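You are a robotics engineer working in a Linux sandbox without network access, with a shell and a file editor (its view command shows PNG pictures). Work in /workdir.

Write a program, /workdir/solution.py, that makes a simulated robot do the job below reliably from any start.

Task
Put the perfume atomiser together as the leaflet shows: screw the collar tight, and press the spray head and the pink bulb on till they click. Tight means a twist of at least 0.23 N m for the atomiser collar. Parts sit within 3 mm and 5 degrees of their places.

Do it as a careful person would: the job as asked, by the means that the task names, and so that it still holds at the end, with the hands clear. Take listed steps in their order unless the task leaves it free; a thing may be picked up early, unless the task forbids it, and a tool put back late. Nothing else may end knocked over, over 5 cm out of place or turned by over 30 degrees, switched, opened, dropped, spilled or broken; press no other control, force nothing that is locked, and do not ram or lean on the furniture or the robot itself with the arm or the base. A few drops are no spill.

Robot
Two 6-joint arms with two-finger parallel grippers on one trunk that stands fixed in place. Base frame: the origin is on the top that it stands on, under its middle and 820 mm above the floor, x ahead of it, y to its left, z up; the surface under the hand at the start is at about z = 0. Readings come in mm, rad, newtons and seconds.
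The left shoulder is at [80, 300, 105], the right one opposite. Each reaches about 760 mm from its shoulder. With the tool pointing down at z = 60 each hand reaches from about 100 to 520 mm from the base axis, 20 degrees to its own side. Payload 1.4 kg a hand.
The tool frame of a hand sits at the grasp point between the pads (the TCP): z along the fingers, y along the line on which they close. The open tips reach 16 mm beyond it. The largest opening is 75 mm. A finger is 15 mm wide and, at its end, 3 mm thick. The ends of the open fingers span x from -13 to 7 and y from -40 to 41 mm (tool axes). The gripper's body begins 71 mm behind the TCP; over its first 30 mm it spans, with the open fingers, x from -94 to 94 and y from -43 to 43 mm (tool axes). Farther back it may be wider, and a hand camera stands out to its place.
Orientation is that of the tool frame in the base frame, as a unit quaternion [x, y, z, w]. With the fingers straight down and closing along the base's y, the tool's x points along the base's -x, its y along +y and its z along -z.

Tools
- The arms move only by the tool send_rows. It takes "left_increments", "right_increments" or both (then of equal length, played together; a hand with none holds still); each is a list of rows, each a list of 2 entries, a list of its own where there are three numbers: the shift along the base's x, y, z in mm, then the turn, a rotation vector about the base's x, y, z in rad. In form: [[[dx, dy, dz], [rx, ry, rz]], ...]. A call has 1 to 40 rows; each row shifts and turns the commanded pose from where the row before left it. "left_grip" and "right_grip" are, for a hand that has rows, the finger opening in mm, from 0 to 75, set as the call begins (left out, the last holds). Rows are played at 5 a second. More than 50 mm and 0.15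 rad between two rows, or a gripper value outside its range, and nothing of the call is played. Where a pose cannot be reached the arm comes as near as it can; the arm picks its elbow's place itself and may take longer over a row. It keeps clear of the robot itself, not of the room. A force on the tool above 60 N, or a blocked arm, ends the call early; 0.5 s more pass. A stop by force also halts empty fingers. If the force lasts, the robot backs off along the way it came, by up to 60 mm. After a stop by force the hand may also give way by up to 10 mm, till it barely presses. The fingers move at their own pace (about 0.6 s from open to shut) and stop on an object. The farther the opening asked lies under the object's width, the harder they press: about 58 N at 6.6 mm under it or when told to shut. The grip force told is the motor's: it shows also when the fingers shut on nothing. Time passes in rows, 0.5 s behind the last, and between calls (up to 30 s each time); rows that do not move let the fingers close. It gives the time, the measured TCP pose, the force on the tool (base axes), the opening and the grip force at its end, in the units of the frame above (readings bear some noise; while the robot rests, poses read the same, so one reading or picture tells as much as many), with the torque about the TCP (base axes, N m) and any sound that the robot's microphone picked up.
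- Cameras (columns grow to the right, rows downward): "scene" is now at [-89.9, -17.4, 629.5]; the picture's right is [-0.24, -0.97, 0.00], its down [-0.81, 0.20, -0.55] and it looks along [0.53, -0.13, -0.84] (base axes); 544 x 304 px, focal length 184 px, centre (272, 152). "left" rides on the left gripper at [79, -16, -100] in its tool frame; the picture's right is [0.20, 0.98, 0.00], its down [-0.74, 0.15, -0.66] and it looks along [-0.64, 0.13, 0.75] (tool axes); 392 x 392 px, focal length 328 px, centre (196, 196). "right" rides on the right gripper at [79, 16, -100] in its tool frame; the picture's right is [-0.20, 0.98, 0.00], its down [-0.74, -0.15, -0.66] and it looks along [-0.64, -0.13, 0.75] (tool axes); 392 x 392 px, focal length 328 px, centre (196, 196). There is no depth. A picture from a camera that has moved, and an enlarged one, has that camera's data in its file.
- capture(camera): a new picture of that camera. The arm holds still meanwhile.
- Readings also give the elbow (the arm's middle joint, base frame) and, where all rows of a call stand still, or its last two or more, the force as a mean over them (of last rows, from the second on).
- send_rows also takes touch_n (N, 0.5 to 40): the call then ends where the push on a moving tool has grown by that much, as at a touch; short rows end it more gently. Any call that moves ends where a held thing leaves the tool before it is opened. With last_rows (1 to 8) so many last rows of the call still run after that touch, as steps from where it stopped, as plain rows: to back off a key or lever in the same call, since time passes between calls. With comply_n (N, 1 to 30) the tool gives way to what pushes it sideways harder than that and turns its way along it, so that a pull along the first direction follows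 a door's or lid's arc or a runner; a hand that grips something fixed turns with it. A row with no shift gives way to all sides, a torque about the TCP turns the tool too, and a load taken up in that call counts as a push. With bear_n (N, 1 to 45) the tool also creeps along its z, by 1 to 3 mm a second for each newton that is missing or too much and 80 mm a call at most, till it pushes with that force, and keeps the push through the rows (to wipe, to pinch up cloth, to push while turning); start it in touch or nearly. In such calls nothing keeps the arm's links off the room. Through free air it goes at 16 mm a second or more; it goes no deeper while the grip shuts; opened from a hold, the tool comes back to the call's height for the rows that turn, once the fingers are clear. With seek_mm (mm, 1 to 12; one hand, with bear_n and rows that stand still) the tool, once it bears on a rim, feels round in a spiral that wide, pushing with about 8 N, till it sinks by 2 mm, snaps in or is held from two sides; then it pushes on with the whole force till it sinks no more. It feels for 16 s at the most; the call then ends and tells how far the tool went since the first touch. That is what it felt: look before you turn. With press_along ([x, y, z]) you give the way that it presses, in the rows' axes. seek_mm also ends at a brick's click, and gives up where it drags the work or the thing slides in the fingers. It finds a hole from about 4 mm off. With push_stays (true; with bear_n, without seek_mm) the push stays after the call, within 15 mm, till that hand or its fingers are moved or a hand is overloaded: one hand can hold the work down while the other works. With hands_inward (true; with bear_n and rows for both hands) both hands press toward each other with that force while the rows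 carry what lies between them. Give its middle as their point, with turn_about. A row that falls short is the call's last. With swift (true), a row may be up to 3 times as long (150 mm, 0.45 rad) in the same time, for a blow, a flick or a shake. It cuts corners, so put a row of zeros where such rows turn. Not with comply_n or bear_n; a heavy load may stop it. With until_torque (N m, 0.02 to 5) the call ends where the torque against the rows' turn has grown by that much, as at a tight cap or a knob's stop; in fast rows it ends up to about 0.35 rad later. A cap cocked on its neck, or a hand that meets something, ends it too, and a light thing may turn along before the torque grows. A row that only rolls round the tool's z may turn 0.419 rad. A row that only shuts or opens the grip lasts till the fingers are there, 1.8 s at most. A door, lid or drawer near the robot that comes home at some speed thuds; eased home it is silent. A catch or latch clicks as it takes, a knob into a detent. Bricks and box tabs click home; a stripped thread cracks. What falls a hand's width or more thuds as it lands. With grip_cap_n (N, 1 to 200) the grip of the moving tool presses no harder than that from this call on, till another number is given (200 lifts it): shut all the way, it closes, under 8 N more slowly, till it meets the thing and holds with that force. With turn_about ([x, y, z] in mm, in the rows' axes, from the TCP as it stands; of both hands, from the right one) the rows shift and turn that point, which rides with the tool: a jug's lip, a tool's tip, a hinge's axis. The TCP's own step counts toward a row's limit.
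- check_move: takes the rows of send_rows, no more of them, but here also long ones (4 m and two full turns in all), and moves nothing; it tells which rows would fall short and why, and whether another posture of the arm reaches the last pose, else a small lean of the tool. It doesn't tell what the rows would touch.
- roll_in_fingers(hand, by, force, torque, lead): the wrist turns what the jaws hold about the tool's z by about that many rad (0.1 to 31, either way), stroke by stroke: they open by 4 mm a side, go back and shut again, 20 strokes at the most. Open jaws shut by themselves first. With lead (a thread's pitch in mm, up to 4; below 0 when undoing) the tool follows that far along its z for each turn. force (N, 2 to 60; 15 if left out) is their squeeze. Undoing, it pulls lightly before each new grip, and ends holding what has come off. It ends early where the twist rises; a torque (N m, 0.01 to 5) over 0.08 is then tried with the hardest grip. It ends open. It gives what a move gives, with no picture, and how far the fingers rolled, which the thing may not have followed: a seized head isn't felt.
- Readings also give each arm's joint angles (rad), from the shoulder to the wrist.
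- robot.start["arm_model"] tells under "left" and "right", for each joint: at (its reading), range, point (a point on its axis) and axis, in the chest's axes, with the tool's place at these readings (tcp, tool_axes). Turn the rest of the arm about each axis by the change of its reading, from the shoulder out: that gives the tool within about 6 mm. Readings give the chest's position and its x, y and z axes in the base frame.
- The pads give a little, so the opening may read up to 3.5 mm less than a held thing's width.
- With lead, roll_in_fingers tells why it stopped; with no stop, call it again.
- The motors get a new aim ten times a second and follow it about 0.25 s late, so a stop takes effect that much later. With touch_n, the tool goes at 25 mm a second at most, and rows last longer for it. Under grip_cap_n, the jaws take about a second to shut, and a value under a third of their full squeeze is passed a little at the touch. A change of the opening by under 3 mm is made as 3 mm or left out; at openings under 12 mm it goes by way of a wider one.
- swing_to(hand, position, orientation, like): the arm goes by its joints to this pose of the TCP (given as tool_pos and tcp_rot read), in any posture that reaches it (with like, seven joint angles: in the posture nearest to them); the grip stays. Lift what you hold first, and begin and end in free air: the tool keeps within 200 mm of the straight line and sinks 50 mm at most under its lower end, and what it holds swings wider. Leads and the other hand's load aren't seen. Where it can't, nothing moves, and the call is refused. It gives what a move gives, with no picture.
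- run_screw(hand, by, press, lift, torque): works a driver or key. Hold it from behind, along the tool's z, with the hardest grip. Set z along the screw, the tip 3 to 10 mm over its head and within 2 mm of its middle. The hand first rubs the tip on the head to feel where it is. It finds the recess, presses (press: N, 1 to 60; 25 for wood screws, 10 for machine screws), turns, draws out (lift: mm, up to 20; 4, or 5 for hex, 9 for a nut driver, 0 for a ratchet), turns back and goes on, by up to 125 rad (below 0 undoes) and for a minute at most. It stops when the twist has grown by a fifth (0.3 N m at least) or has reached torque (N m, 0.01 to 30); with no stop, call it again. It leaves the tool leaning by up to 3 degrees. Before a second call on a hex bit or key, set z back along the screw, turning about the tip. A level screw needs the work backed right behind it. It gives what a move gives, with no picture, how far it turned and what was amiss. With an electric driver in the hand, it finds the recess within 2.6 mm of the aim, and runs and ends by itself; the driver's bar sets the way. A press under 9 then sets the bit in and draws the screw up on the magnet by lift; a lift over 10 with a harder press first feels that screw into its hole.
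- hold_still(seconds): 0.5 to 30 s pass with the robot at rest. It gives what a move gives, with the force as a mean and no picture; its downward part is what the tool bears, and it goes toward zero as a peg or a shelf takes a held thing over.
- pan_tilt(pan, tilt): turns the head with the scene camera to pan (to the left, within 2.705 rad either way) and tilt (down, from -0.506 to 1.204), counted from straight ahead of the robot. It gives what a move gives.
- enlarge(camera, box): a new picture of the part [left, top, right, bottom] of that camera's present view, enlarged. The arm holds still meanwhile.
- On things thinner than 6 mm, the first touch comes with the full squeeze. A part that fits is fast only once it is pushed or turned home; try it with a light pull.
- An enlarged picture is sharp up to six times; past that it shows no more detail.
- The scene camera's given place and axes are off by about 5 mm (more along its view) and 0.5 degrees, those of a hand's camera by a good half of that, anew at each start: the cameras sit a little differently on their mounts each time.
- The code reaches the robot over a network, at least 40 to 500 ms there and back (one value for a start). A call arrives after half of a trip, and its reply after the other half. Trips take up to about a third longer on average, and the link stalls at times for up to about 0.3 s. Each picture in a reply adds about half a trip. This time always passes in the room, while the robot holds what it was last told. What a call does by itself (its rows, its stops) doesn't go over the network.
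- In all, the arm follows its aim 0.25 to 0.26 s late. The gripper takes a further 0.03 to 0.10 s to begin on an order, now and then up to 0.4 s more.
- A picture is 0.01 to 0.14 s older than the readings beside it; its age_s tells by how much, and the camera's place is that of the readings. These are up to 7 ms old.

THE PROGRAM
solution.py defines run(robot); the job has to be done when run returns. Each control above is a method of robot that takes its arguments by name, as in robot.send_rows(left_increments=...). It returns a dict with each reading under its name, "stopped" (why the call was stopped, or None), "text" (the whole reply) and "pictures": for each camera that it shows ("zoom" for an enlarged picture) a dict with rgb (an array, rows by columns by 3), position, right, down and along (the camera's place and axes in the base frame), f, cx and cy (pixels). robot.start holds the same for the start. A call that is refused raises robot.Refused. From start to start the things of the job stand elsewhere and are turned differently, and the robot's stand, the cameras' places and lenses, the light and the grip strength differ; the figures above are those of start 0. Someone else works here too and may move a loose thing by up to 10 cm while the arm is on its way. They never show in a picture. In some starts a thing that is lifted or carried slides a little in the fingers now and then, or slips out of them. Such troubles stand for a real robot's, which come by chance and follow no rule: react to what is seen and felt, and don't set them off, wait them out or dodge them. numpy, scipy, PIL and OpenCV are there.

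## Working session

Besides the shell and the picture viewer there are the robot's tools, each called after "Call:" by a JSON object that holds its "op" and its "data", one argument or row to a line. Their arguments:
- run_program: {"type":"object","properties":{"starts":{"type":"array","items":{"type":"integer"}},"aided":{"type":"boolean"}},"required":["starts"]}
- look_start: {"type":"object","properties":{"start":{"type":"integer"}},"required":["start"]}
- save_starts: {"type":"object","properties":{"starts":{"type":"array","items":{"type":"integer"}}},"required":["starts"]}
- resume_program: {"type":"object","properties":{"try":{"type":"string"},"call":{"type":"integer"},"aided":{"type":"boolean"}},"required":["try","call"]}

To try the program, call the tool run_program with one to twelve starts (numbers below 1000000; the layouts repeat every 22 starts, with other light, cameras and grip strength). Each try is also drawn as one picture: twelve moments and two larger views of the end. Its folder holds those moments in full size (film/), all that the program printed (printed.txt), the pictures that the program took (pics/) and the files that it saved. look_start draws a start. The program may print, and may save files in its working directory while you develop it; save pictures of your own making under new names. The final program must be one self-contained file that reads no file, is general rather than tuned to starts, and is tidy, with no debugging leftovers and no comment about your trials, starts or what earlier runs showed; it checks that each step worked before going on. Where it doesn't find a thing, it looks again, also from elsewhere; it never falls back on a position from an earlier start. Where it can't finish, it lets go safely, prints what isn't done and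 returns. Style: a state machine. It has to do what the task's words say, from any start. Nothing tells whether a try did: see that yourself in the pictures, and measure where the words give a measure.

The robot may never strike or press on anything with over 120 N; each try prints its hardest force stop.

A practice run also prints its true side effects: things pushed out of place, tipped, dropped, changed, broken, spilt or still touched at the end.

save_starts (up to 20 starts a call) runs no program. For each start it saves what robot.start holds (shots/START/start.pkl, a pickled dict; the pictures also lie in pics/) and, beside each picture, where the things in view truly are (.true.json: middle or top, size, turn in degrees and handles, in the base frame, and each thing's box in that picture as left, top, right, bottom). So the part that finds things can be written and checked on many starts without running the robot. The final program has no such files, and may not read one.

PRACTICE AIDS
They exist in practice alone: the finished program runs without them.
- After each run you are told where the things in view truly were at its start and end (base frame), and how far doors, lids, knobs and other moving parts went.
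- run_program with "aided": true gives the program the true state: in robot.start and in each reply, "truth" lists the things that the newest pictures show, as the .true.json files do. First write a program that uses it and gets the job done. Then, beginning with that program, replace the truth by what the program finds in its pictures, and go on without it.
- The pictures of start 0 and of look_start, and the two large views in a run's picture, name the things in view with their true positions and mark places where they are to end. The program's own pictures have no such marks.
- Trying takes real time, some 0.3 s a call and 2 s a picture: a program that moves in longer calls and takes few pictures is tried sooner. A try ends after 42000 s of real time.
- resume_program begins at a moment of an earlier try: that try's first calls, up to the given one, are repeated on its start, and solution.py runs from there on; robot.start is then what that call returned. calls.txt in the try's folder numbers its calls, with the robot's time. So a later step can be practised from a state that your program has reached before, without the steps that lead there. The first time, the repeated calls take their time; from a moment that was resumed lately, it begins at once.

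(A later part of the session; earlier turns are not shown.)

Call:
{"op": "run_program", "data": {
  "starts": [308,309,310,311,312,313,314,315,316,317,318,319]
}}

```text
start 308: the program ran to its end; ended at 817 s after 431 calls; force stops 0; side effects: none; picture: runs/051_start308/film.png
truly, at the start (base frame, mm): cut glass flacon middle [265.0, -125.0, 49.0], turned 137.0 degrees; atomiser collar middle [275.0, -312.0, 18.0], turned 102.0 degrees; spray head middle [202.0, -384.0, 35.0], turned -97.0 degrees; atomiser bulb middle [229.0, -459.0, 47.0], turned -97.0 degrees; curling wand switch middle [180.0, -579.0, 44.0], turned to -0.0 degrees (shut 0.0, open 50.0); curling wand middle [174.0, -679.0, 18.0], turned -97.0 degrees; hot roller middle [361.0, 256.0, 30.0], turned 83.0 degrees; cleaner start button middle [445.0, 337.0, 25.0], slid to -0.0 (shut 0.0, open 3.0); ultrasonic cleaner lid middle [522.0, 378.0, 99.0], turned to -0.0 degrees (shut 0.0, open 100.0); rechargeable cell middle [285.0, -592.0, 8.0], turned -77.0 degrees; ultrasonic cleaner middle [518.0, 379.0, 47.0], turned -97.0 degrees; lavender oil bottle middle [278.0, -777.0, 66.0], turned -97.0 degrees; hair dryer middle [327.0, 169.0, 35.0], turned -97.0 degrees; hair dryer cord middle [577.0, 272.0, 55.0]; roller heater lid middle [513.0, 133.0, 101.0], turned to -0.0 degrees (shut 0.0, open 95.0); roller heater middle [513.0, 133.0, 35.0], turned -97.0 degrees
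truly, at the end (base frame, mm): cut glass flacon middle [262.0, -159.0, 49.0], turned -40.0 degrees; dip tube middle [263.0, -158.0, 73.0], turned 99.0 degrees; atomiser collar middle [262.0, -159.0, 89.0], turned -169.0 degrees; spray head middle [258.0, -164.0, 120.0], turned -39.0 degrees; atomiser bulb middle [262.0, -158.0, 154.0], turned -21.0 degrees; atomiser parts board middle [252.0, -305.0, 36.0], turned -97.0 degrees; curling wand switch middle [180.0, -579.0, 44.0], turned to -0.0 degrees (shut 0.0, open 50.0); nail lamp button middle [477.0, -357.0, 108.0], slid to -0.0 (shut 0.0, open 3.0); rechargeable cell middle [285.0, -592.0, 8.0], turned -77.0 degrees; curling wand cord middle [453.0, -526.0, 49.0]; curling wand middle [174.0, -679.0, 18.0], turned -97.0 degrees; nail lamp middle [464.0, -300.0, 52.0], turned -97.0 degrees; toothbrush charger middle [468.0, -481.0, 17.0], turned -97.0 degrees; hair dryer middle [327.0, 169.0, 35.0], turned -97.0 degrees; hot roller middle [361.0, 256.0, 30.0], turned 83.0 degrees; sprung minus contact middle [407.0, -615.0, 24.0], slid to -0.0 (shut 0.0, open 4.0)
truly, parts that move: curling wand switch turns from 0 (shut) to 50 (open) degrees: -0 at the start, -0 to -0 on the way, -0 at the end; cleaner start button slides from 0 (shut) to 3 (open) mm: -0 at the start, -0 to -0 on the way, -0 at the end; ultrasonic cleaner lid turns from 0 (shut) to 100 (open) degrees: -0 at the start, -0 to -0 on the way, -0 at the end; roller heater lid turns from 0 (shut) to 95 (open) degrees: -0 at the start, -0 to -0 on the way, -0 at the end; roller heater switch turns from 0 (shut) to 50 (open) degrees: -0 at the start, -0 to -0 on the way, -0 at the end; wax heat dial turns from 0 (shut) to 140 (open) degrees: 0 at the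 start, 0 to 0 on the way, 0 at the end; hair dryer switch turns from 0 (shut) to 50 (open) degrees: -0 at the start, -0 to -0 on the way, -0 at the end; nail lamp button slides from 0 (shut) to 3 (open) mm: -0 at the start, -0 to -0 on the way, -0 at the end
The atomiser is put together.

start 309: the program ran to its end; ended at 944 s after 389 calls; force stops 0; side effects: none; picture: runs/051_start309/film.png
truly, at the start (base frame, mm): cut glass flacon middle [269.0, -51.0, 39.0], turned -136.0 degrees; atomiser collar middle [374.0, -251.0, 10.0], turned -177.0 degrees; atomiser bulb middle [300.0, -358.0, 38.0], turned -90.0 degrees; hair dryer switch middle [365.0, 291.0, 40.0], turned to -0.0 degrees (shut 0.0, open 50.0); hot roller middle [372.0, 348.0, 22.0], turned 90.0 degrees; hair dryer middle [348.0, 258.0, 28.0], turned -90.0 degrees; roller heater lid middle [537.0, 244.0, 94.0], turned to -0.0 degrees (shut 0.0, open 95.0); nail lamp button middle [561.0, -246.0, 101.0], slid to -0.0 (shut 0.0, open 3.0); roller heater switch middle [468.0, 169.0, 21.0], turned to -0.0 degrees (shut 0.0, open 50.0); atomiser parts board middle [306.0, -210.0, 27.0], turned -90.0 degrees; roller heater middle [538.0, 244.0, 27.0], turned -90.0 degrees; cleaner start button middle [445.0, 439.0, 17.0], slid to -0.0 (shut 0.0, open 3.0); nail lamp middle [541.0, -191.0, 45.0], turned -90.0 degrees; curling wand cord middle [557.0, -417.0, 41.0]; toothbrush charger middle [567.0, -371.0, 9.0], turned -90.0 degrees; hair dryer cord middle [584.0, 391.0, 48.0]
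truly, at the end (base frame, mm): cut glass flacon middle [261.0, -60.0, 39.0], turned -24.0 degrees; dip tube middle [261.0, -60.0, 62.0], turned 36.0 degrees; atomiser collar middle [261.0, -60.0, 78.0], turned 36.0 degrees; spray head middle [258.0, -66.0, 108.0], turned -24.0 degrees; atomiser bulb middle [260.0, -60.0, 140.0], turned -29.0 degrees; curling wand switch middle [293.0, -503.0, 37.0], turned to -0.0 degrees (shut 0.0, open 50.0); curling wand middle [299.0, -603.0, 11.0], turned -90.0 degrees; atomiser parts board middle [306.0, -209.0, 27.0], turned -90.0 degrees; rechargeable cell middle [398.0, -503.0, 1.0], turned -70.0 degrees; hair dryer middle [348.0, 258.0, 28.0], turned -90.0 degrees; roller heater lid middle [537.0, 244.0, 94.0], turned to -0.0 degrees (shut 0.0, open 95.0); roller drawer middle [103.0, -431.0, -129.0], slid to 0.0 (shut 0.0, open 240.0); hot roller middle [372.0, 348.0, 22.0], turned 90.0 degrees; lavender oil bottle pump middle [408.0, -687.0, 149.0], slid to -0.0 (shut 0.0, open 14.0); sprung minus contact middle [523.0, -511.0, 16.0], slid to -0.0 (shut 0.0, open 4.0); curling wand cord middle [557.0, -417.0, 41.0]
truly, parts that move: hair dryer switch turns from 0 (shut) to 50 (open) degrees: -0 at the start, -0 to -0 on the way, -0 at the end; roller heater lid turns from 0 (shut) to 95 (open) degrees: -0 at the start, -0 to -0 on the way, -0 at the end; nail lamp button slides from 0 (shut) to 3 (open) mm: -0 at the start, -0 to -0 on the way, -0 at the end; roller heater switch turns from 0 (shut) to 50 (open) degrees: -0 at the start, -0 to -0 on the way, -0 at the end; cleaner start button slides from 0 (shut) to 3 (open) mm: -0 at the start, -0 to -0 on the way, -0 at the end; ultrasonic cleaner lid turns from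 0 (shut) to 100 (open) degrees: -0 at the start, -0 to -0 on the way, -0 at the end; curling wand switch turns from 0 (shut) to 50 (open) degrees: -0 at the start, -0 to -0 on the way, -0 at the end; wax heat dial turns from 0 (shut) to 140 (open) degrees: 0 at the start, 0 to 0 on the way, 0 at the end
The atomiser is put together.

start 310: the program ran to its end; ended at 926 s after 400 calls; force stops 0; side effects: none; picture: runs/051_start310/film.png
truly, at the start (base frame, mm): cut glass flacon middle [343.0, -34.0, 43.0], turned 150.0 degrees; atomiser collar middle [254.0, -235.0, 12.0], turned 2.0 degrees; spray head middle [305.0, -302.0, 29.0], turned -80.0 degrees; atomiser bulb middle [351.0, -366.0, 41.0], turned -80.0 degrees; roller heater lid middle [459.0, 280.0, 95.0], turned to -0.0 degrees (shut 0.0, open 95.0); roller heater middle [459.0, 280.0, 29.0], turned -80.0 degrees; roller heater switch middle [403.0, 194.0, 22.0], turned to -0.0 degrees (shut 0.0, open 50.0); atomiser parts board middle [331.0, -214.0, 30.0], turned -80.0 degrees; hot roller middle [279.0, 356.0, 24.0], turned 100.0 degrees; hair dryer cord middle [482.0, 432.0, 49.0]; hair dryer middle [270.0, 263.0, 30.0], turned -80.0 degrees; roller heater cord middle [562.0, 373.0, 76.0]; curling wand cord middle [585.0, -370.0, 43.0]; toothbrush charger middle [588.0, -322.0, 11.0], turned -80.0 degrees; rechargeable cell middle [443.0, -480.0, 2.0], turned -60.0 degrees; roller heater plug middle [579.0, 366.0, 254.0], turned -80.0 degrees
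truly, at the end (base frame, mm): cut glass flacon middle [322.0, -49.0, 43.0], turned -27.0 degrees; dip tube middle [322.0, -49.0, 66.0], turned 113.0 degrees; atomiser collar middle [322.0, -49.0, 82.0], turned -94.0 degrees; spray head middle [318.0, -55.0, 113.0], turned -30.0 degrees; atomiser bulb middle [322.0, -48.0, 147.0], turned -25.0 degrees; curling wand switch middle [339.0, -496.0, 38.0], turned to -0.0 degrees (shut 0.0, open 50.0); curling wand middle [360.0, -594.0, 12.0], turned -80.0 degrees; atomiser parts board middle [331.0, -214.0, 30.0], turned -80.0 degrees; rechargeable cell middle [443.0, -480.0, 2.0], turned -60.0 degrees; roller heater lid middle [459.0, 280.0, 95.0], turned to -0.0 degrees (shut 0.0, open 95.0); roller heater plug middle [579.0, 366.0, 254.0], turned -80.0 degrees; hair dryer middle [270.0, 263.0, 30.0], turned -80.0 degrees; roller heater switch middle [403.0, 194.0, 22.0], turned to -0.0 degrees (shut 0.0, open 50.0); wax warmer plug middle [618.0, 140.0, 254.0], turned -80.0 degrees; hot roller middle [279.0, 356.0, 24.0], turned 100.0 degrees; roller drawer middle [106.0, -463.0, -128.0], slid to 33.2 (shut 0.0, open 240.0)
truly, parts that move: roller heater lid turns from 0 (shut) to 95 (open) degrees: -0 at the start, -0 to -0 on the way, -0 at the end; roller heater switch turns from 0 (shut) to 50 (open) degrees: -0 at the start, -0 to -0 on the way, -0 at the end; wax heat dial turns from 0 (shut) to 140 (open) degrees: 0 at the start, 0 to 0 on the way, 0 at the end; curling wand switch turns from 0 (shut) to 50 (open) degrees: -0 at the start, -0 to -0 on the way, -0 at the end; nail lamp button slides from 0 (shut) to 3 (open) mm: -0 at the start, -0 to -0 on the way, -0 at the end; ultrasonic cleaner lid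 turns from 0 (shut) to 100 (open) degrees: -0 at the start, -0 to -0 on the way, -0 at the end; roller drawer slides from 0 (shut) to 240 (open) mm: 33.2 at the start, 33.2 to 33.2 on the way, 33.2 at the end; wide middle drawer slides from 0 (shut) to 240 (open) mm: 0 at the start, 0 to 0 on the way, 0 at the end
The atomiser is put together.

start 311: the program ran to its end; ended at 925 s after 436 calls; force stops 0; side effects: none; picture: runs/051_start311/film.png
truly, at the start (base frame, mm): cut glass flacon middle [291.0, -10.0, 37.0], turned -149.0 degrees; atomiser collar middle [227.0, -268.0, 16.0], turned 90.0 degrees; spray head middle [257.0, -318.0, 32.0], turned -97.0 degrees; atomiser bulb middle [282.0, -389.0, 44.0], turned -97.0 degrees; hair dryer switch middle [380.0, 267.0, 46.0], turned to -0.0 degrees (shut 0.0, open 50.0); hot roller middle [391.0, 323.0, 29.0], turned 86.0 degrees; hair dryer middle [361.0, 235.0, 35.0], turned -94.0 degrees; nail lamp button middle [537.0, -283.0, 108.0], slid to -0.0 (shut 0.0, open 3.0); atomiser parts board middle [304.0, -244.0, 33.0], turned -97.0 degrees; cleaner start button middle [471.0, 408.0, 24.0], slid to -0.0 (shut 0.0, open 3.0); roller heater lid middle [548.0, 208.0, 100.0], turned to -0.0 degrees (shut 0.0, open 95.0); nail lamp middle [520.0, -226.0, 51.0], turned -94.0 degrees; roller heater middle [549.0, 208.0, 34.0], turned -94.0 degrees; toothbrush charger middle [533.0, -408.0, 16.0], turned -94.0 degrees; curling wand cord middle [520.0, -453.0, 48.0]; hair dryer cord middle [606.0, 350.0, 54.0]
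truly, at the end (base frame, mm): cut glass flacon middle [318.0, -100.0, 45.0], turned 12.0 degrees; dip tube middle [319.0, -100.0, 68.0], turned 68.0 degrees; atomiser collar middle [318.0, -100.0, 83.0], turned 97.0 degrees; spray head middle [321.0, -107.0, 112.0], turned 13.0 degrees; atomiser bulb middle [319.0, -100.0, 144.0], turned -36.0 degrees; curling wand switch middle [250.0, -519.0, 43.0], turned to -0.0 degrees (shut 0.0, open 50.0); atomiser parts board middle [304.0, -244.0, 33.0], turned -97.0 degrees; rechargeable cell middle [355.0, -527.0, 7.0], turned -74.0 degrees; curling wand middle [249.0, -619.0, 17.0], turned -94.0 degrees; hair dryer middle [361.0, 235.0, 35.0], turned -94.0 degrees; curling wand cord middle [520.0, -453.0, 48.0]; sprung minus contact middle [479.0, -544.0, 23.0], slid to -0.0 (shut 0.0, open 4.0); nail lamp button middle [537.0, -283.0, 108.0], slid to -0.0 (shut 0.0, open 3.0); toothbrush charger middle [533.0, -408.0, 16.0], turned -94.0 degrees; battery charger middle [492.0, -545.0, 13.0], turned -94.0 degrees; lavender oil bottle pump middle [352.0, -711.0, 156.0], slid to -0.0 (shut 0.0, open 14.0)
truly, parts that move: hair dryer switch turns from 0 (shut) to 50 (open) degrees: -0 at the start, -0 to -0 on the way, -0 at the end; nail lamp button slides from 0 (shut) to 3 (open) mm: -0 at the start, -0 to -0 on the way, -0 at the end; cleaner start button slides from 0 (shut) to 3 (open) mm: -0 at the start, -0 to -0 on the way, -0 at the end; roller heater lid turns from 0 (shut) to 95 (open) degrees: -0 at the start, -0 to -0 on the way, -0 at the end; curling wand switch turns from 0 (shut) to 50 (open) degrees: -0 at the start, -0 to -0 on the way, -0 at the end; roller heater switch turns from 0 (shut) to 50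 (open) degrees: -0 at the start, -0 to -0 on the way, -0 at the end; wax heat dial turns from 0 (shut) to 140 (open) degrees: 0 at the start, 0 to 0 on the way, 0 at the end; ultrasonic cleaner lid turns from 0 (shut) to 100 (open) degrees: -0 at the start, -0 to -0 on the way, -0 at the end
The atomiser is put together.

start 312: the program ran to its end; ended at 766 s after 385 calls; force stops 0; side effects: none; picture: runs/051_start312/film.png
truly, at the start (base frame, mm): atomiser collar middle [370.0, 58.0, 17.0], turned -150.0 degrees; spray head middle [326.0, -209.0, 34.0], turned -76.0 degrees; atomiser bulb middle [379.0, -271.0, 47.0], turned -76.0 degrees; roller heater switch middle [422.0, 276.0, 27.0], turned to -0.0 degrees (shut 0.0, open 50.0); roller heater lid middle [476.0, 363.0, 100.0], turned to -0.0 degrees (shut 0.0, open 95.0); roller heater middle [477.0, 363.0, 34.0], turned -79.0 degrees; rechargeable cell middle [476.0, -397.0, 7.0], turned -59.0 degrees; hair dryer middle [288.0, 342.0, 34.0], turned -79.0 degrees; hot roller middle [295.0, 435.0, 29.0], turned 101.0 degrees; curling wand middle [396.0, -513.0, 17.0], turned -79.0 degrees; wax warmer middle [510.0, 140.0, 36.0], turned -79.0 degrees; atomiser parts board middle [346.0, -116.0, 36.0], turned -76.0 degrees; curling wand cord middle [616.0, -284.0, 48.0]; wax warmer cord middle [623.0, 234.0, 82.0]; sprung minus contact middle [600.0, -383.0, 23.0], slid to -0.0 (shut 0.0, open 4.0); hair dryer cord middle [496.0, 515.0, 54.0]
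truly, at the end (base frame, mm): cut glass flacon middle [280.0, -151.0, 49.0], turned -37.0 degrees; dip tube middle [280.0, -150.0, 73.0], turned 13.0 degrees; atomiser collar middle [280.0, -151.0, 90.0], turned 155.0 degrees; spray head middle [276.0, -156.0, 122.0], turned -35.0 degrees; atomiser bulb middle [280.0, -150.0, 156.0], turned -47.0 degrees; curling wand switch middle [372.0, -416.0, 43.0], turned to -0.0 degrees (shut 0.0, open 50.0); curling wand middle [396.0, -513.0, 17.0], turned -79.0 degrees; rechargeable cell middle [476.0, -397.0, 7.0], turned -59.0 degrees; roller drawer middle [172.0, -381.0, -123.0], slid to 0.0 (shut 0.0, open 240.0); hair dryer middle [288.0, 342.0, 34.0], turned -79.0 degrees; lavender oil bottle pump middle [519.0, -576.0, 155.0], slid to -0.0 (shut 0.0, open 14.0); roller heater lid middle [476.0, 363.0, 100.0], turned to -0.0 degrees (shut 0.0, open 95.0); rose face cloth middle [224.0, -687.0, 1.0], its own corners [[358.0, -799.0, 1.0], [339.0, -561.0, 1.0], [98.0, -579.0, 1.0], [117.0, -817.0, 1.0]], 100% lying open; wax heat dial middle [423.0, 123.0, 39.0], turned to 0.0 degrees (shut 0.0, open 140.0); atomiser parts board middle [346.0, -116.0, 36.0], turned -76.0 degrees; lavender oil bottle middle [525.0, -575.0, 65.0], turned -79.0 degrees
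truly, parts that move: roller heater switch turns from 0 (shut) to 50 (open) degrees: -0 at the start, -0 to -0 on the way, -0 at the end; roller heater lid turns from 0 (shut) to 95 (open) degrees: -0 at the start, -0 to -0 on the way, -0 at the end; sprung minus contact slides from 0 (shut) to 4 (open) mm: -0 at the start, -0 to -0 on the way, -0 at the end; ultrasonic cleaner lid turns from 0 (shut) to 100 (open) degrees: -0 at the start, -0 to -0 on the way, -0 at the end; curling wand switch turns from 0 (shut) to 50 (open) degrees: -0 at the start, -0 to -0 on the way, -0 at the end; wax heat dial turns from 0 (shut) to 140 (open) degrees: 0 at the start, 0 to 0 on the way, 0 at the end; hair dryer switch turns from 0 (shut) to 50 (open) degrees: -0 at the start, -0 to -0 on the way, -0 at the end; nail lamp button slides from 0 (shut) to 3 (open) mm: -0 at the start, -0 to -0 on the way, -0 at the end
The atomiser is put together.

start 313: the program ran to its end; ended at 918 s after 464 calls; force stops 0; side effects: none; picture: runs/051_start313/film.png
truly, at the start (base frame, mm): cut glass flacon middle [285.0, -150.0, 35.0], turned -9.0 degrees; dip tube middle [335.0, -83.0, 42.0], turned -97.0 degrees; atomiser collar middle [352.0, 22.0, 5.0], turned -142.0 degrees; atomiser bulb middle [279.0, -298.0, 34.0], turned -97.0 degrees; hair dryer switch middle [397.0, 359.0, 38.0], turned to -0.0 degrees (shut 0.0, open 50.0); hair dryer middle [378.0, 327.0, 27.0], turned -95.0 degrees; hot roller middle [409.0, 415.0, 21.0], turned 85.0 degrees; curling wand cord middle [526.0, -364.0, 40.0]; roller heater lid middle [565.0, 297.0, 92.0], turned to -0.0 degrees (shut 0.0, open 95.0); toothbrush charger middle [540.0, -318.0, 8.0], turned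 -95.0 degrees; rechargeable cell middle [360.0, -435.0, -1.0], turned -75.0 degrees; roller heater middle [565.0, 297.0, 26.0], turned -95.0 degrees; atomiser parts board middle [302.0, -160.0, 24.0], turned -97.0 degrees; sprung minus contact middle [483.0, -454.0, 15.0], slid to -0.0 (shut 0.0, open 4.0); curling wand switch middle [255.0, -425.0, 35.0], turned to -0.0 degrees (shut 0.0, open 50.0); battery charger middle [496.0, -455.0, 5.0], turned -95.0 degrees
truly, at the end (base frame, mm): cut glass flacon middle [282.0, -154.0, 35.0], turned -70.0 degrees; dip tube middle [283.0, -154.0, 57.0], turned -169.0 degrees; atomiser collar middle [282.0, -154.0, 71.0], turned -104.0 degrees; spray head middle [277.0, -156.0, 99.0], turned -70.0 degrees; atomiser bulb middle [283.0, -153.0, 130.0], turned -47.0 degrees; curling wand switch middle [255.0, -425.0, 35.0], turned to -0.0 degrees (shut 0.0, open 50.0); curling wand middle [252.0, -525.0, 9.0], turned -95.0 degrees; rechargeable cell middle [360.0, -435.0, -1.0], turned -75.0 degrees; lavender oil bottle pump middle [353.0, -619.0, 148.0], slid to -0.0 (shut 0.0, open 14.0); lavender oil bottle middle [359.0, -619.0, 57.0], turned -95.0 degrees; sprung minus contact middle [483.0, -454.0, 15.0], slid to -0.0 (shut 0.0, open 4.0); atomiser parts board middle [301.0, -160.0, 24.0], turned -97.0 degrees; battery charger middle [496.0, -455.0, 5.0], turned -95.0 degrees; curling wand cord middle [526.0, -364.0, 40.0]; diffuser button middle [423.0, -610.0, 12.0], slid to -0.0 (shut 0.0, open 3.0); hair dryer middle [378.0, 327.0, 27.0], turned -95.0 degrees
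truly, parts that move: hair dryer switch turns from 0 (shut) to 50 (open) degrees: -0 at the start, -0 to -0 on the way, -0 at the end; roller heater lid turns from 0 (shut) to 95 (open) degrees: -0 at the start, -0 to -0 on the way, -0 at the end; sprung minus contact slides from 0 (shut) to 4 (open) mm: -0 at the start, -0 to -0 on the way, -0 at the end; curling wand switch turns from 0 (shut) to 50 (open) degrees: -0 at the start, -0 to -0 on the way, -0 at the end; wax heat dial turns from 0 (shut) to 140 (open) degrees: 0 at the start, 0 to 4.4 on the way, 0.1 at the end; ultrasonic cleaner lid turns from 0 (shut) to 100 (open) degrees: -0 at the start, -0 to -0 on the way, -0 at the end; roller heater switch turns from 0 (shut) to 50 (open) degrees: -0 at the start, -0 to -0 on the way, -0 at the end; nail lamp button slides from 0 (shut) to 3 (open) mm: -0 at the start, -0 to -0 on the way, -0 at the end
The atomiser is put together.

start 314: the program ran to its end; ended at 893 s after 457 calls; force stops 0; side effects: none; picture: runs/051_start314/film.png
truly, at the start (base frame, mm): cut glass flacon middle [258.0, -47.0, 36.0], turned 38.0 degrees; atomiser bulb middle [364.0, -178.0, 35.0], turned -75.0 degrees; curling wand switch middle [346.0, -316.0, 35.0], turned to -0.0 degrees (shut 0.0, open 50.0); rechargeable cell middle [449.0, -294.0, -1.0], turned -57.0 degrees; wax heat dial middle [380.0, 224.0, 31.0], turned to 0.0 degrees (shut 0.0, open 140.0); curling wand middle [373.0, -413.0, 9.0], turned -77.0 degrees; wax warmer middle [466.0, 244.0, 28.0], turned -77.0 degrees; roller heater switch middle [373.0, 377.0, 19.0], turned to -0.0 degrees (shut 0.0, open 50.0); roller heater lid middle [425.0, 465.0, 92.0], turned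 to -0.0 degrees (shut 0.0, open 95.0); wax warmer cord middle [575.0, 341.0, 74.0]; sprung minus contact middle [573.0, -275.0, 15.0], slid to -0.0 (shut 0.0, open 4.0); lavender oil bottle middle [504.0, -470.0, 57.0], turned -77.0 degrees; roller heater middle [425.0, 465.0, 26.0], turned -77.0 degrees; battery charger middle [585.0, -273.0, 5.0], turned -77.0 degrees; wax warmer plug middle [591.0, 334.0, 251.0], turned -77.0 degrees; curling wand cord middle [586.0, -177.0, 40.0]
truly, at the end (base frame, mm): cut glass flacon middle [269.0, -34.0, 36.0], turned -22.0 degrees; dip tube middle [270.0, -33.0, 58.0], turned -140.0 degrees; atomiser collar middle [269.0, -34.0, 73.0], turned -6.0 degrees; spray head middle [267.0, -39.0, 102.0], turned -20.0 degrees; atomiser bulb middle [268.0, -33.0, 133.0], turned -47.0 degrees; curling wand switch middle [346.0, -316.0, 35.0], turned to -0.0 degrees (shut 0.0, open 50.0); curling wand middle [373.0, -413.0, 9.0], turned -77.0 degrees; lavender oil bottle pump middle [498.0, -472.0, 147.0], slid to -0.0 (shut 0.0, open 14.0); rose face cloth middle [208.0, -592.0, -7.0], its own corners [[345.0, -700.0, -7.0], [318.0, -462.0, -7.0], [77.0, -488.0, -7.0], [105.0, -726.0, -7.0]], 100% lying open; rechargeable cell middle [449.0, -294.0, -1.0], turned -57.0 degrees; lavender oil bottle middle [504.0, -470.0, 57.0], turned -77.0 degrees; wax warmer plug middle [591.0, 334.0, 251.0], turned -77.0 degrees; roller drawer middle [145.0, -288.0, -131.0], slid to 0.0 (shut 0.0, open 240.0); wax warmer middle [466.0, 244.0, 28.0], turned -77.0 degrees; roller heater lid middle [425.0, 465.0, 92.0], turned to -0.0 degrees (shut 0.0, open 95.0); nail lamp plug middle [635.0, 139.0, 251.0], turned -77.0 degrees
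truly, parts that move: curling wand switch turns from 0 (shut) to 50 (open) degrees: -0 at the start, -0 to -0 on the way, -0 at the end; wax heat dial turns from 0 (shut) to 140 (open) degrees: 0 at the start, 0 to 0 on the way, 0 at the end; roller heater switch turns from 0 (shut) to 50 (open) degrees: -0 at the start, -0 to -0 on the way, -0 at the end; roller heater lid turns from 0 (shut) to 95 (open) degrees: -0 at the start, -0 to -0 on the way, -0 at the end; sprung minus contact slides from 0 (shut) to 4 (open) mm: -0 at the start, -0 to -0 on the way, -0 at the end; hair dryer switch turns from 0 (shut) to 50 (open) degrees: -0 at the start, -0 to -0 on the way, -0 at the end; lavender oil bottle pump slides from 0 (shut) to 14 (open) mm: -0 at the start, -0 to -0 on the way, -0 at the end; nail lamp button slides from 0 (shut) to 3 (open) mm: -0 at the start, -0 to -0 on the way, -0 at the end
The atomiser is put together.

start 315: the program ran to its end; ended at 1577 s after 492 calls; force stops 0; side effects: atom collar is still touched; picture: runs/051_start315/film.png
truly, at the start (base frame, mm): cut glass flacon middle [270.0, -40.0, 40.0], turned 62.0 degrees; atomiser bulb middle [349.0, -179.0, 38.0], turned -80.0 degrees; curling wand switch middle [338.0, -329.0, 36.0], turned to -0.0 degrees (shut 0.0, open 50.0); wax heat dial middle [395.0, 210.0, 32.0], turned to 0.0 degrees (shut 0.0, open 140.0); roller heater switch middle [395.0, 363.0, 20.0], turned to -0.0 degrees (shut 0.0, open 50.0); rechargeable cell middle [442.0, -311.0, 0.0], turned -60.0 degrees; wax warmer middle [482.0, 226.0, 30.0], turned -80.0 degrees; curling wand middle [360.0, -426.0, 10.0], turned -80.0 degrees; roller heater lid middle [450.0, 449.0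, 94.0], turned to -0.0 degrees (shut 0.0, open 95.0); sprung minus contact middle [566.0, -298.0, 16.0], slid to -0.0 (shut 0.0, open 4.0); roller heater middle [451.0, 449.0, 27.0], turned -80.0 degrees; wax warmer cord middle [595.0, 318.0, 75.0]; battery charger middle [578.0, -295.0, 6.0], turned -80.0 degrees; curling wand cord middle [583.0, -200.0, 41.0]; lavender oil bottle middle [489.0, -489.0, 59.0], turned -80.0 degrees; hair dryer middle [262.0, 430.0, 28.0], turned -80.0 degrees
truly, at the end (base frame, mm): cut glass flacon middle [275.0, -30.0, 40.0], turned 62.0 degrees; atomiser collar middle [389.0, -243.0, 135.0], turned -14.0 degrees; atomiser bulb middle [351.0, -171.0, 38.0], turned -82.0 degrees; wax heat dial middle [395.0, 210.0, 32.0], turned to 0.0 degrees (shut 0.0, open 140.0); roller heater switch middle [395.0, 363.0, 20.0], turned to -0.0 degrees (shut 0.0, open 50.0); wax warmer middle [482.0, 226.0, 30.0], turned -80.0 degrees; curling wand switch middle [338.0, -329.0, 36.0], turned to -0.0 degrees (shut 0.0, open 50.0); roller heater lid middle [450.0, 449.0, 94.0], turned to -0.0 degrees (shut 0.0, open 95.0); roller heater middle [451.0, 449.0, 27.0], turned -80.0 degrees; wax warmer cord middle [595.0, 318.0, 75.0]; curling wand middle [360.0, -426.0, 10.0], turned -80.0 degrees; curling wand cord middle [583.0, -200.0, 41.0]; hair dryer middle [262.0, 430.0, 28.0], turned -80.0 degrees; wax warmer plug middle [611.0, 310.0, 252.0], turned -80.0 degrees; battery charger middle [578.0, -295.0, 6.0], turned -80.0 degrees; toothbrush charger middle [585.0, -152.0, 9.0], turned -80.0 degrees
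truly, parts that move: curling wand switch turns from 0 (shut) to 50 (open) degrees: -0 at the start, -0 to -0 on the way, -0 at the end; wax heat dial turns from 0 (shut) to 140 (open) degrees: 0 at the start, 0 to 0 on the way, 0 at the end; roller heater switch turns from 0 (shut) to 50 (open) degrees: -0 at the start, -0 to -0 on the way, -0 at the end; roller heater lid turns from 0 (shut) to 95 (open) degrees: -0 at the start, -0 to -0 on the way, -0 at the end; sprung minus contact slides from 0 (shut) to 4 (open) mm: -0 at the start, -0 to -0 on the way, -0 at the end; hair dryer switch turns from 0 (shut) to 50 (open) degrees: -0 at the start, -0 to -0 on the way, -0 at the end; lavender oil bottle pump slides from 0 (shut) to 14 (open) mm: -0 at the start, -0 to -0 on the way, -0 at the end; nail lamp button slides from 0 (shut) to 3 (open) mm: -0 at the start, -0 to -0 on the way, -0 at the end
Not finished: the flacon was not found. Still to be fitted: collar, head, bulb.

start 316: the program ran to its end; ended at 802 s after 413 calls; force stops 0; side effects: none; picture: runs/051_start316/film.png
truly, at the start (base frame, mm): cut glass flacon middle [361.0, 12.0, 40.0], turned 168.0 degrees; atomiser collar middle [292.0, -213.0, 10.0], turned -161.0 degrees; spray head middle [338.0, -262.0, 26.0], turned -76.0 degrees; atomiser bulb middle [388.0, -321.0, 38.0], turned -76.0 degrees; roller heater lid middle [440.0, 318.0, 93.0], turned to -0.0 degrees (shut 0.0, open 95.0); roller heater middle [441.0, 318.0, 27.0], turned -76.0 degrees; roller heater switch middle [391.0, 228.0, 20.0], turned to -0.0 degrees (shut 0.0, open 50.0); atomiser parts board middle [357.0, -173.0, 28.0], turned -76.0 degrees; curling wand switch middle [383.0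, -465.0, 36.0], turned to -0.0 degrees (shut 0.0, open 50.0); hair dryer middle [254.0, 286.0, 28.0], turned -76.0 degrees; rechargeable cell middle [485.0, -440.0, 0.0], turned -56.0 degrees; wax warmer cord middle [594.0, 198.0, 75.0]; roller heater plug middle [553.0, 414.0, 252.0], turned -76.0 degrees; wax warmer middle [487.0, 98.0, 29.0], turned -76.0 degrees; curling wand cord middle [618.0, -319.0, 41.0]; curling wand middle [412.0, -561.0, 10.0], turned -76.0 degrees
truly, at the end (base frame, mm): cut glass flacon middle [321.0, -39.0, 40.0], turned -23.0 degrees; dip tube middle [321.0, -39.0, 63.0], turned 80.0 degrees; atomiser collar middle [321.0, -39.0, 79.0], turned -144.0 degrees; spray head middle [318.0, -45.0, 109.0], turned -24.0 degrees; atomiser bulb middle [321.0, -39.0, 142.0], turned -25.0 degrees; curling wand switch middle [383.0, -465.0, 36.0], turned to -0.0 degrees (shut 0.0, open 50.0); curling wand middle [412.0, -561.0, 10.0], turned -76.0 degrees; rechargeable cell middle [485.0, -440.0, 0.0], turned -56.0 degrees; atomiser parts board middle [356.0, -174.0, 28.0], turned -76.0 degrees; roller heater lid middle [440.0, 318.0, 93.0], turned to -0.0 degrees (shut 0.0, open 95.0); wax warmer plug middle [610.0, 191.0, 252.0], turned -76.0 degrees; roller heater plug middle [553.0, 414.0, 252.0], turned -76.0 degrees; roller heater switch middle [391.0, 228.0, 20.0], turned to -0.0 degrees (shut 0.0, open 50.0); hair dryer middle [254.0, 286.0, 28.0], turned -76.0 degrees; roller drawer middle [142.0, -452.0, -130.0], slid to 40.2 (shut 0.0, open 240.0); lavender oil bottle pump middle [538.0, -617.0, 149.0], slid to -0.0 (shut 0.0, open 14.0)
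truly, parts that move: roller heater lid turns from 0 (shut) to 95 (open) degrees: -0 at the start, -0 to -0 on the way, -0 at the end; roller heater switch turns from 0 (shut) to 50 (open) degrees: -0 at the start, -0 to -0 on the way, -0 at the end; curling wand switch turns from 0 (shut) to 50 (open) degrees: -0 at the start, -0 to -0 on the way, -0 at the end; ultrasonic cleaner lid turns from 0 (shut) to 100 (open) degrees: -0 at the start, -0 to -0 on the way, -0 at the end; wax heat dial turns from 0 (shut) to 140 (open) degrees: 0 at the start, 0 to 0 on the way, 0 at the end; nail lamp button slides from 0 (shut) to 3 (open) mm: -0 at the start, -0 to -0 on the way, -0 at the end; sprung minus contact slides from 0 (shut) to 4 (open) mm: -0 at the start, -0 to -0 on the way, -0 at the end; roller drawer slides from 0 (shut) to 240 (open) mm: 40.2 at the start, 40.2 to 40.2 on the way, 40.2 at the end
The atomiser is put together.

start 317: the program ran to its end; ended at 724 s after 357 calls; force stops 0; side effects: none; picture: runs/051_start317/film.png
truly, at the start (base frame, mm): cut glass flacon middle [324.0, -30.0, 46.0], turned 177.0 degrees; atomiser collar middle [357.0, -103.0, 16.0], turned 176.0 degrees; spray head middle [251.0, -150.0, 32.0], turned -81.0 degrees; atomiser bulb middle [296.0, -213.0, 44.0], turned -81.0 degrees; roller heater switch middle [400.0, 338.0, 26.0], turned to -0.0 degrees (shut 0.0, open 50.0); curling wand switch middle [327.0, -352.0, 42.0], turned to -0.0 degrees (shut 0.0, open 50.0); rechargeable cell middle [431.0, -337.0, 6.0], turned -61.0 degrees; wax heat dial middle [396.0, 185.0, 38.0], turned to 0.0 degrees (shut 0.0, open 140.0); roller heater lid middle [457.0, 423.0, 99.0], turned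 to -0.0 degrees (shut 0.0, open 95.0); wax warmer middle [483.0, 199.0, 35.0], turned -81.0 degrees; curling wand middle [347.0, -450.0, 16.0], turned -81.0 degrees; roller heater middle [457.0, 423.0, 33.0], turned -81.0 degrees; sprung minus contact middle [555.0, -326.0, 22.0], slid to -0.0 (shut 0.0, open 4.0); curling wand cord middle [575.0, -228.0, 47.0]; battery charger middle [568.0, -324.0, 12.0], turned -81.0 degrees; wax warmer cord middle [599.0, 289.0, 81.0]
truly, at the end (base frame, mm): cut glass flacon middle [239.0, -52.0, 46.0], turned -56.0 degrees; dip tube middle [239.0, -51.0, 69.0], turned 51.0 degrees; atomiser collar middle [239.0, -52.0, 85.0], turned 83.0 degrees; spray head middle [234.0, -55.0, 116.0], turned -56.0 degrees; atomiser bulb middle [239.0, -51.0, 149.0], turned -49.0 degrees; curling wand switch middle [327.0, -352.0, 42.0], turned to -0.0 degrees (shut 0.0, open 50.0); curling wand middle [347.0, -450.0, 16.0], turned -81.0 degrees; lavender oil bottle pump middle [468.0, -517.0, 154.0], slid to -0.0 (shut 0.0, open 14.0); rechargeable cell middle [431.0, -337.0, 6.0], turned -61.0 degrees; lavender oil bottle middle [474.0, -516.0, 64.0], turned -81.0 degrees; rose face cloth middle [170.0, -618.0, 0.0], its own corners [[300.0, -734.0, 0.0], [288.0, -496.0, 0.0], [47.0, -506.0, 0.0], [59.0, -744.0, 0.0]], 100% lying open; wax heat dial middle [396.0, 185.0, 38.0], turned to 0.0 degrees (shut 0.0, open 140.0); wax warmer plug middle [614.0, 281.0, 258.0], turned -81.0 degrees; roller drawer middle [128.0, -310.0, -124.0], slid to 0.0 (shut 0.0, open 240.0); diffuser button middle [534.0, -491.0, 19.0], slid to -0.0 (shut 0.0, open 3.0); roller heater lid middle [457.0, 423.0, 99.0], turned to -0.0 degrees (shut 0.0, open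 95.0)
truly, parts that move: roller heater switch turns from 0 (shut) to 50 (open) degrees: -0 at the start, -0 to -0 on the way, -0 at the end; curling wand switch turns from 0 (shut) to 50 (open) degrees: -0 at the start, -0 to -0 on the way, -0 at the end; wax heat dial turns from 0 (shut) to 140 (open) degrees: 0 at the start, 0 to 0 on the way, 0 at the end; roller heater lid turns from 0 (shut) to 95 (open) degrees: -0 at the start, -0 to -0 on the way, -0 at the end; sprung minus contact slides from 0 (shut) to 4 (open) mm: -0 at the start, -0 to -0 on the way, -0 at the end; lavender oil bottle pump slides from 0 (shut) to 14 (open) mm: -0 at the start, -0 to -0 on the way, -0 at the end; nail lamp button slides from 0 (shut) to 3 (open) mm: -0 at the start, -0 to -0 on the way, -0 at the end; hair dryer switch turns from 0 (shut) to 50 (open) degrees: -0 at the start, -0 to -0 on the way, -0 at the end
The atomiser is put together.

start 318: the program ran to its end; ended at 796 s after 396 calls; force stops 0; side effects: none; picture: runs/051_start318/film.png
truly, at the start (base frame, mm): cut glass flacon middle [361.0, 15.0, 40.0], turned -122.0 degrees; atomiser collar middle [360.0, -129.0, 12.0], turned -165.0 degrees; spray head middle [310.0, -238.0, 27.0], turned -81.0 degrees; atomiser bulb middle [351.0, -296.0, 38.0], turned -81.0 degrees; roller heater lid middle [496.0, 321.0, 97.0], turned to -0.0 degrees (shut 0.0, open 95.0); roller heater switch middle [436.0, 237.0, 23.0], turned to -0.0 degrees (shut 0.0, open 50.0); roller heater middle [496.0, 321.0, 30.0], turned -83.0 degrees; hair dryer middle [307.0, 311.0, 31.0], turned -83.0 degrees; hot roller middle [319.0, 404.0, 25.0], turned 97.0 degrees; rechargeable cell middle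 [449.0, -438.0, 4.0], turned -63.0 degrees; atomiser parts board middle [334.0, -157.0, 28.0], turned -81.0 degrees; curling wand cord middle [597.0, -334.0, 44.0]; wax heat dial middle [429.0, 85.0, 35.0], turned to 0.0 degrees (shut 0.0, open 140.0); hair dryer cord middle [525.0, 472.0, 51.0]; toothbrush charger middle [601.0, -286.0, 12.0], turned -83.0 degrees; roller heater cord middle [603.0, 409.0, 77.0]
truly, at the end (base frame, mm): cut glass flacon middle [267.0, -146.0, 40.0], turned -35.0 degrees; dip tube middle [267.0, -145.0, 61.0], turned -21.0 degrees; atomiser collar middle [267.0, -146.0, 76.0], turned 100.0 degrees; spray head middle [263.0, -150.0, 104.0], turned -35.0 degrees; atomiser bulb middle [267.0, -145.0, 135.0], turned -43.0 degrees; curling wand switch middle [345.0, -450.0, 40.0], turned to -0.0 degrees (shut 0.0, open 50.0); curling wand middle [362.0, -549.0, 13.0], turned -83.0 degrees; rechargeable cell middle [449.0, -438.0, 4.0], turned -63.0 degrees; atomiser parts board middle [334.0, -157.0, 28.0], turned -81.0 degrees; roller heater lid middle [496.0, 321.0, 97.0], turned to -0.0 degrees (shut 0.0, open 95.0); roller drawer middle [147.0, -403.0, -127.0], slid to 0.0 (shut 0.0, open 240.0); lavender oil bottle pump middle [481.0, -619.0, 152.0], slid to -0.0 (shut 0.0, open 14.0); hair dryer middle [307.0, 311.0, 31.0], turned -83.0 degrees; wax warmer plug middle [649.0, 174.0, 255.0], turned -83.0 degrees; lavender oil bottle middle [487.0, -618.0, 62.0], turned -83.0 degrees; wax heat dial middle [429.0, 85.0, 35.0], turned to 0.0 degrees (shut 0.0, open 140.0)
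truly, parts that move: roller heater lid turns from 0 (shut) to 95 (open) degrees: -0 at the start, -0 to -0 on the way, -0 at the end; roller heater switch turns from 0 (shut) to 50 (open) degrees: -0 at the start, -0 to -0 on the way, -0 at the end; wax heat dial turns from 0 (shut) to 140 (open) degrees: 0 at the start, 0 to 0 on the way, 0 at the end; hair dryer switch turns from 0 (shut) to 50 (open) degrees: -0 at the start, -0 to -0 on the way, -0 at the end; cleaner start button slides from 0 (shut) to 3 (open) mm: -0 at the start, -0 to -0 on the way, -0 at the end; nail lamp button slides from 0 (shut) to 3 (open) mm: -0 at the start, -0 to -0 on the way, -0 at the end; roller drawer slides from 0 (shut) to 240 (open) mm: 0 at the start, 0 to 0 on the way, 0 at the end; lavender oil bottle pump slides from 0 (shut) to 14 (open) mm: -0 at the start, -0 to -0 on the way, -0 at the end
The atomiser is put together.

start 319: the program ran to its end; ended at 785 s after 401 calls; force stops 0; side effects: none; picture: runs/051_start319/film.png
truly, at the start (base frame, mm): cut glass flacon middle [231.0, -71.0, 37.0], turned -153.0 degrees; dip tube middle [311.0, 4.0, 44.0], turned -86.0 degrees; atomiser collar middle [365.0, -21.0, 8.0], turned -54.0 degrees; spray head middle [261.0, -164.0, 23.0], turned -86.0 degrees; roller heater switch middle [434.0, 306.0, 18.0], turned to -0.0 degrees (shut 0.0, open 50.0); roller heater lid middle [501.0, 383.0, 92.0], turned to -0.0 degrees (shut 0.0, open 95.0); rechargeable cell middle [382.0, -367.0, -1.0], turned -68.0 degrees; wax heat dial middle [412.0, 155.0, 30.0], turned to 0.0 degrees (shut 0.0, open 140.0); curling wand cord middle [539.0, -277.0, 39.0]; curling wand switch middle [277.0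, -369.0, 35.0], turned to -0.0 degrees (shut 0.0, open 50.0); roller heater middle [502.0, 383.0, 25.0], turned -88.0 degrees; sprung minus contact middle [507.0, -372.0, 14.0], slid to -0.0 (shut 0.0, open 4.0); hair dryer middle [312.0, 392.0, 26.0], turned -88.0 degrees; battery charger middle [520.0, -371.0, 4.0], turned -88.0 degrees; wax warmer middle [500.0, 158.0, 28.0], turned -88.0 degrees; toothbrush charger middle [547.0, -230.0, 7.0], turned -88.0 degrees
truly, at the end (base frame, mm): cut glass flacon middle [229.0, -94.0, 37.0], turned -21.0 degrees; dip tube middle [230.0, -93.0, 60.0], turned 53.0 degrees; atomiser collar middle [229.0, -94.0, 75.0], turned 47.0 degrees; spray head middle [227.0, -99.0, 104.0], turned -21.0 degrees; atomiser bulb middle [230.0, -93.0, 136.0], turned -53.0 degrees; curling wand switch middle [277.0, -369.0, 35.0], turned to -0.0 degrees (shut 0.0, open 50.0); curling wand middle [285.0, -469.0, 9.0], turned -88.0 degrees; rechargeable cell middle [382.0, -367.0, -1.0], turned -68.0 degrees; lavender oil bottle pump middle [397.0, -551.0, 147.0], slid to -0.0 (shut 0.0, open 14.0); lavender oil bottle middle [403.0, -550.0, 57.0], turned -88.0 degrees; sprung minus contact middle [507.0, -372.0, 14.0], slid to -0.0 (shut 0.0, open 4.0); diffuser button middle [465.0, -533.0, 11.0], slid to -0.0 (shut 0.0, open 3.0); battery charger middle [520.0, -371.0, 4.0], turned -88.0 degrees; rose face cloth middle [89.0, -614.0, -7.0], its own corners [[204.0, -746.0, -7.0], [221.0, -507.0, -7.0], [-20.0, -488.0, -7.0], [-37.0, -726.0, -7.0]], 100% lying open; oil diffuser lid middle [537.0, -531.0, 99.0], turned to -0.0 degrees (shut 0.0, open 100.0); wax heat dial middle [412.0, 155.0, 30.0], turned to 0.0 degrees (shut 0.0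, open 140.0)
truly, parts that move: roller heater switch turns from 0 (shut) to 50 (open) degrees: -0 at the start, -0 to -0 on the way, -0 at the end; roller heater lid turns from 0 (shut) to 95 (open) degrees: -0 at the start, -0 to -0 on the way, -0 at the end; wax heat dial turns from 0 (shut) to 140 (open) degrees: 0 at the start, 0 to 0 on the way, 0 at the end; curling wand switch turns from 0 (shut) to 50 (open) degrees: -0 at the start, -0 to -0 on the way, -0 at the end; sprung minus contact slides from 0 (shut) to 4 (open) mm: -0 at the start, -0 to -0 on the way, -0 at the end; ultrasonic cleaner lid turns from 0 (shut) to 100 (open) degrees: -0 at the start, -0 to -0 on the way, -0 at the end; nail lamp button slides from 0 (shut) to 3 (open) mm: -0 at the start, -0 to -0 on the way, -0 at the end; hair dryer switch turns from 0 (shut) to 50 (open) degrees: -0 at the start, -0 to -0 on the way, -0 at the end
The atomiser is put together.
```

View /workdir/runs/051_start315/film.png

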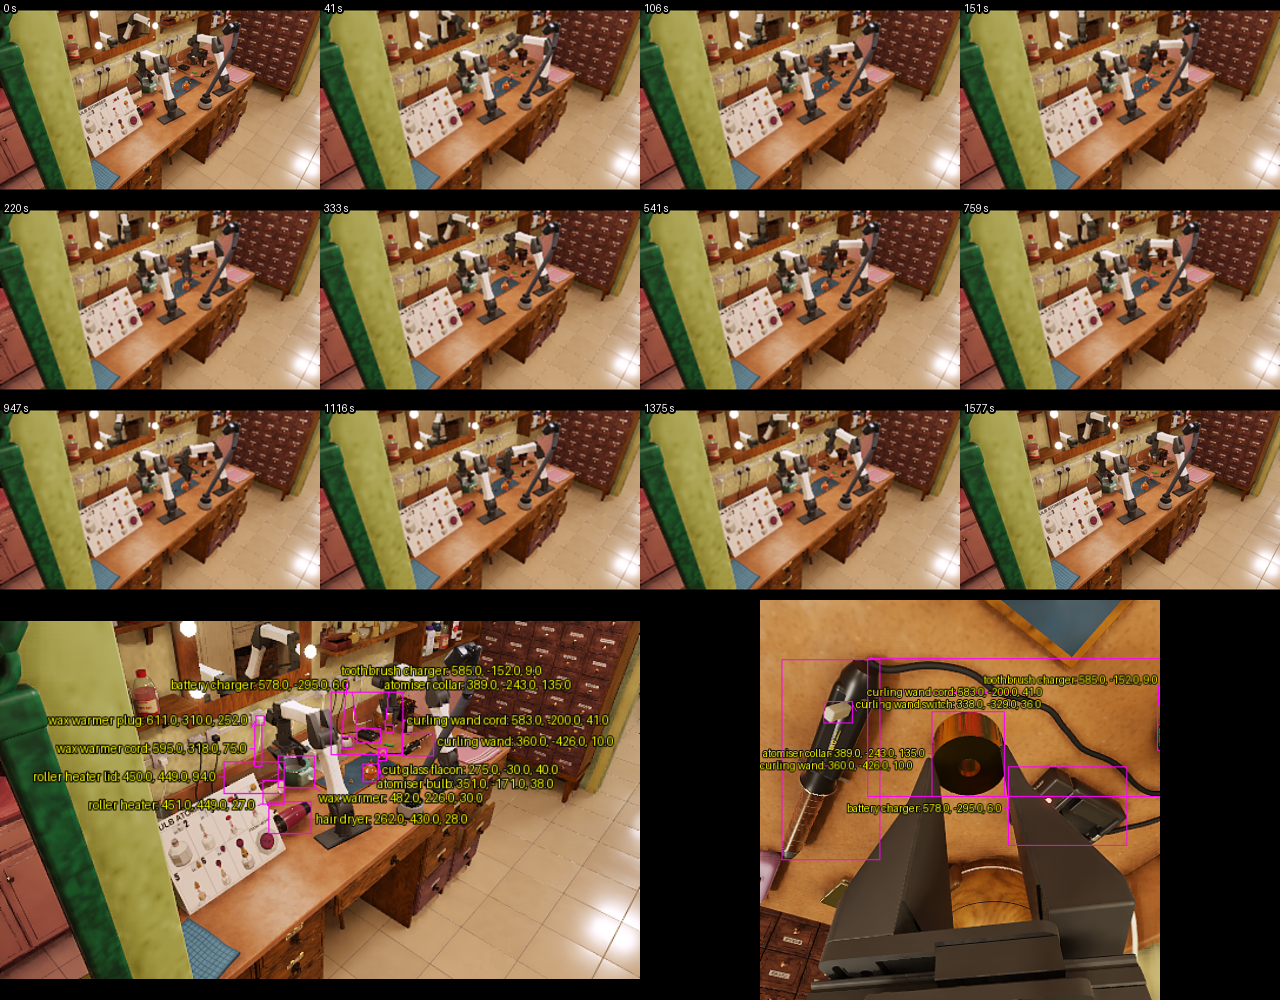

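```bash
cd /workdir && ls runs/051_start315 runs/051_start315/pics | head -30; ls runs/051_start315/pics | wc -l; sed -n 1,3p runs/051_start315/calls.txt | cut -c1-300; cat show.py; cat src/log.py
```

```text
runs/051_start315:
calls.txt
film
film.png
pics
printed.txt
solution.py

runs/051_start315/pics:
000_left.json
000_left.png
000_right.json
000_right.png
000_scene.json
000_scene.png
003_right.json
003_right.png
005_right.json
005_right.png
008_right.json
008_right.png
010_right.json
010_right.png
013_right.json
013_right.png
015_right.json
015_right.png
018_right.json
018_right.png
021_right.json
440
1 7.2 s send_rows
2 7.3 s capture
3 9.9 s send_rows
from off import *
from mont import mont
import sys,os
def bgr(s): return np.clip(s.rgb,0,255).astype(np.uint8)[...,::-1].copy()
if __name__=='__main__':
    # show.py cols scale RUN:sel ...   sel = comma list of tags, call numbers or a-b ranges
    ims=[];labs=[]
    for a in sys.argv[3:]:
        run,sel=a.split(':'); arm,shots,truth,L,keep=load(run)
        def ok(s,t):
            if t[0].isdigit():
                r=[int(x) for x in t.split('-')]; return r[0]<=s.call<=r[-1]
            return s.tag.startswith(t)
        for s in shots:
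            if any(ok(s,t) for t in sel.split(',')):
                ims.append(cv2.resize(cv2.rotate(bgr(s),cv2.ROTATE_180),(392,392),interpolation=cv2.INTER_AREA)); labs.append('%s %d %s'%(run[-2:],s.call,s.tag))
    if os.path.exists('v/a.png'): os.remove('v/a.png')
    mont(ims,'v/a.png',int(sys.argv[1]),float(sys.argv[2]),labs)


import pickle, traceback
np.set_printoptions(precision=2, suppress=True, linewidth=170)
class Rec:
    def __init__(s, robot):
        s._r = robot; s.start = robot.start; s.Refused = robot.Refused; s.log = [('start', {}, robot.start)]
    def __getattr__(s, name):
        f = getattr(s._r, name)
        def g(**k):
            r = f(**k); s.log.append((name, k, r)); return r
        return g
LOG = []; KEEP = {}; REC = []
def say(*a):
    LOG.append('[%d] ' % (len(REC[0].log) - 1) + ' '.join(('%.2f' % x if isinstance(x, (float, np.floating)) else str(x)) for x in a))
TAG = ['']
_shoot = Arm.shoot
def _logged(arm, *a, **k):
    s = _shoot(arm, *a, **k); s.call = len(REC[0].log) - 1
    KEEP.setdefault('shots', {})[s.call] = dict(side=arm.side.copy(), tag=TAG[0], cal=(arm.offsets, arm.mount_shift, arm.mount_turn), shoulder=arm.shoulder)
    return s
Arm.shoot = _logged
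def truth_now():
    T = {}
    for e in REC[0].log:
        for t in e[2].get('truth', None) or []: T[t['name']] = t
    return T
def run(robot):
    rec = Rec(robot); REC.append(rec)
    try: dev(rec)
    except KeyboardInterrupt: pass
    except BaseException:
        say(traceback.format_exc()); print(traceback.format_exc()[-600:])
    pickle.dump((rec.log, KEEP), open('log.pkl', 'wb'))
    open('say.txt', 'w').write('\n'.join(LOG) + '\n')
```

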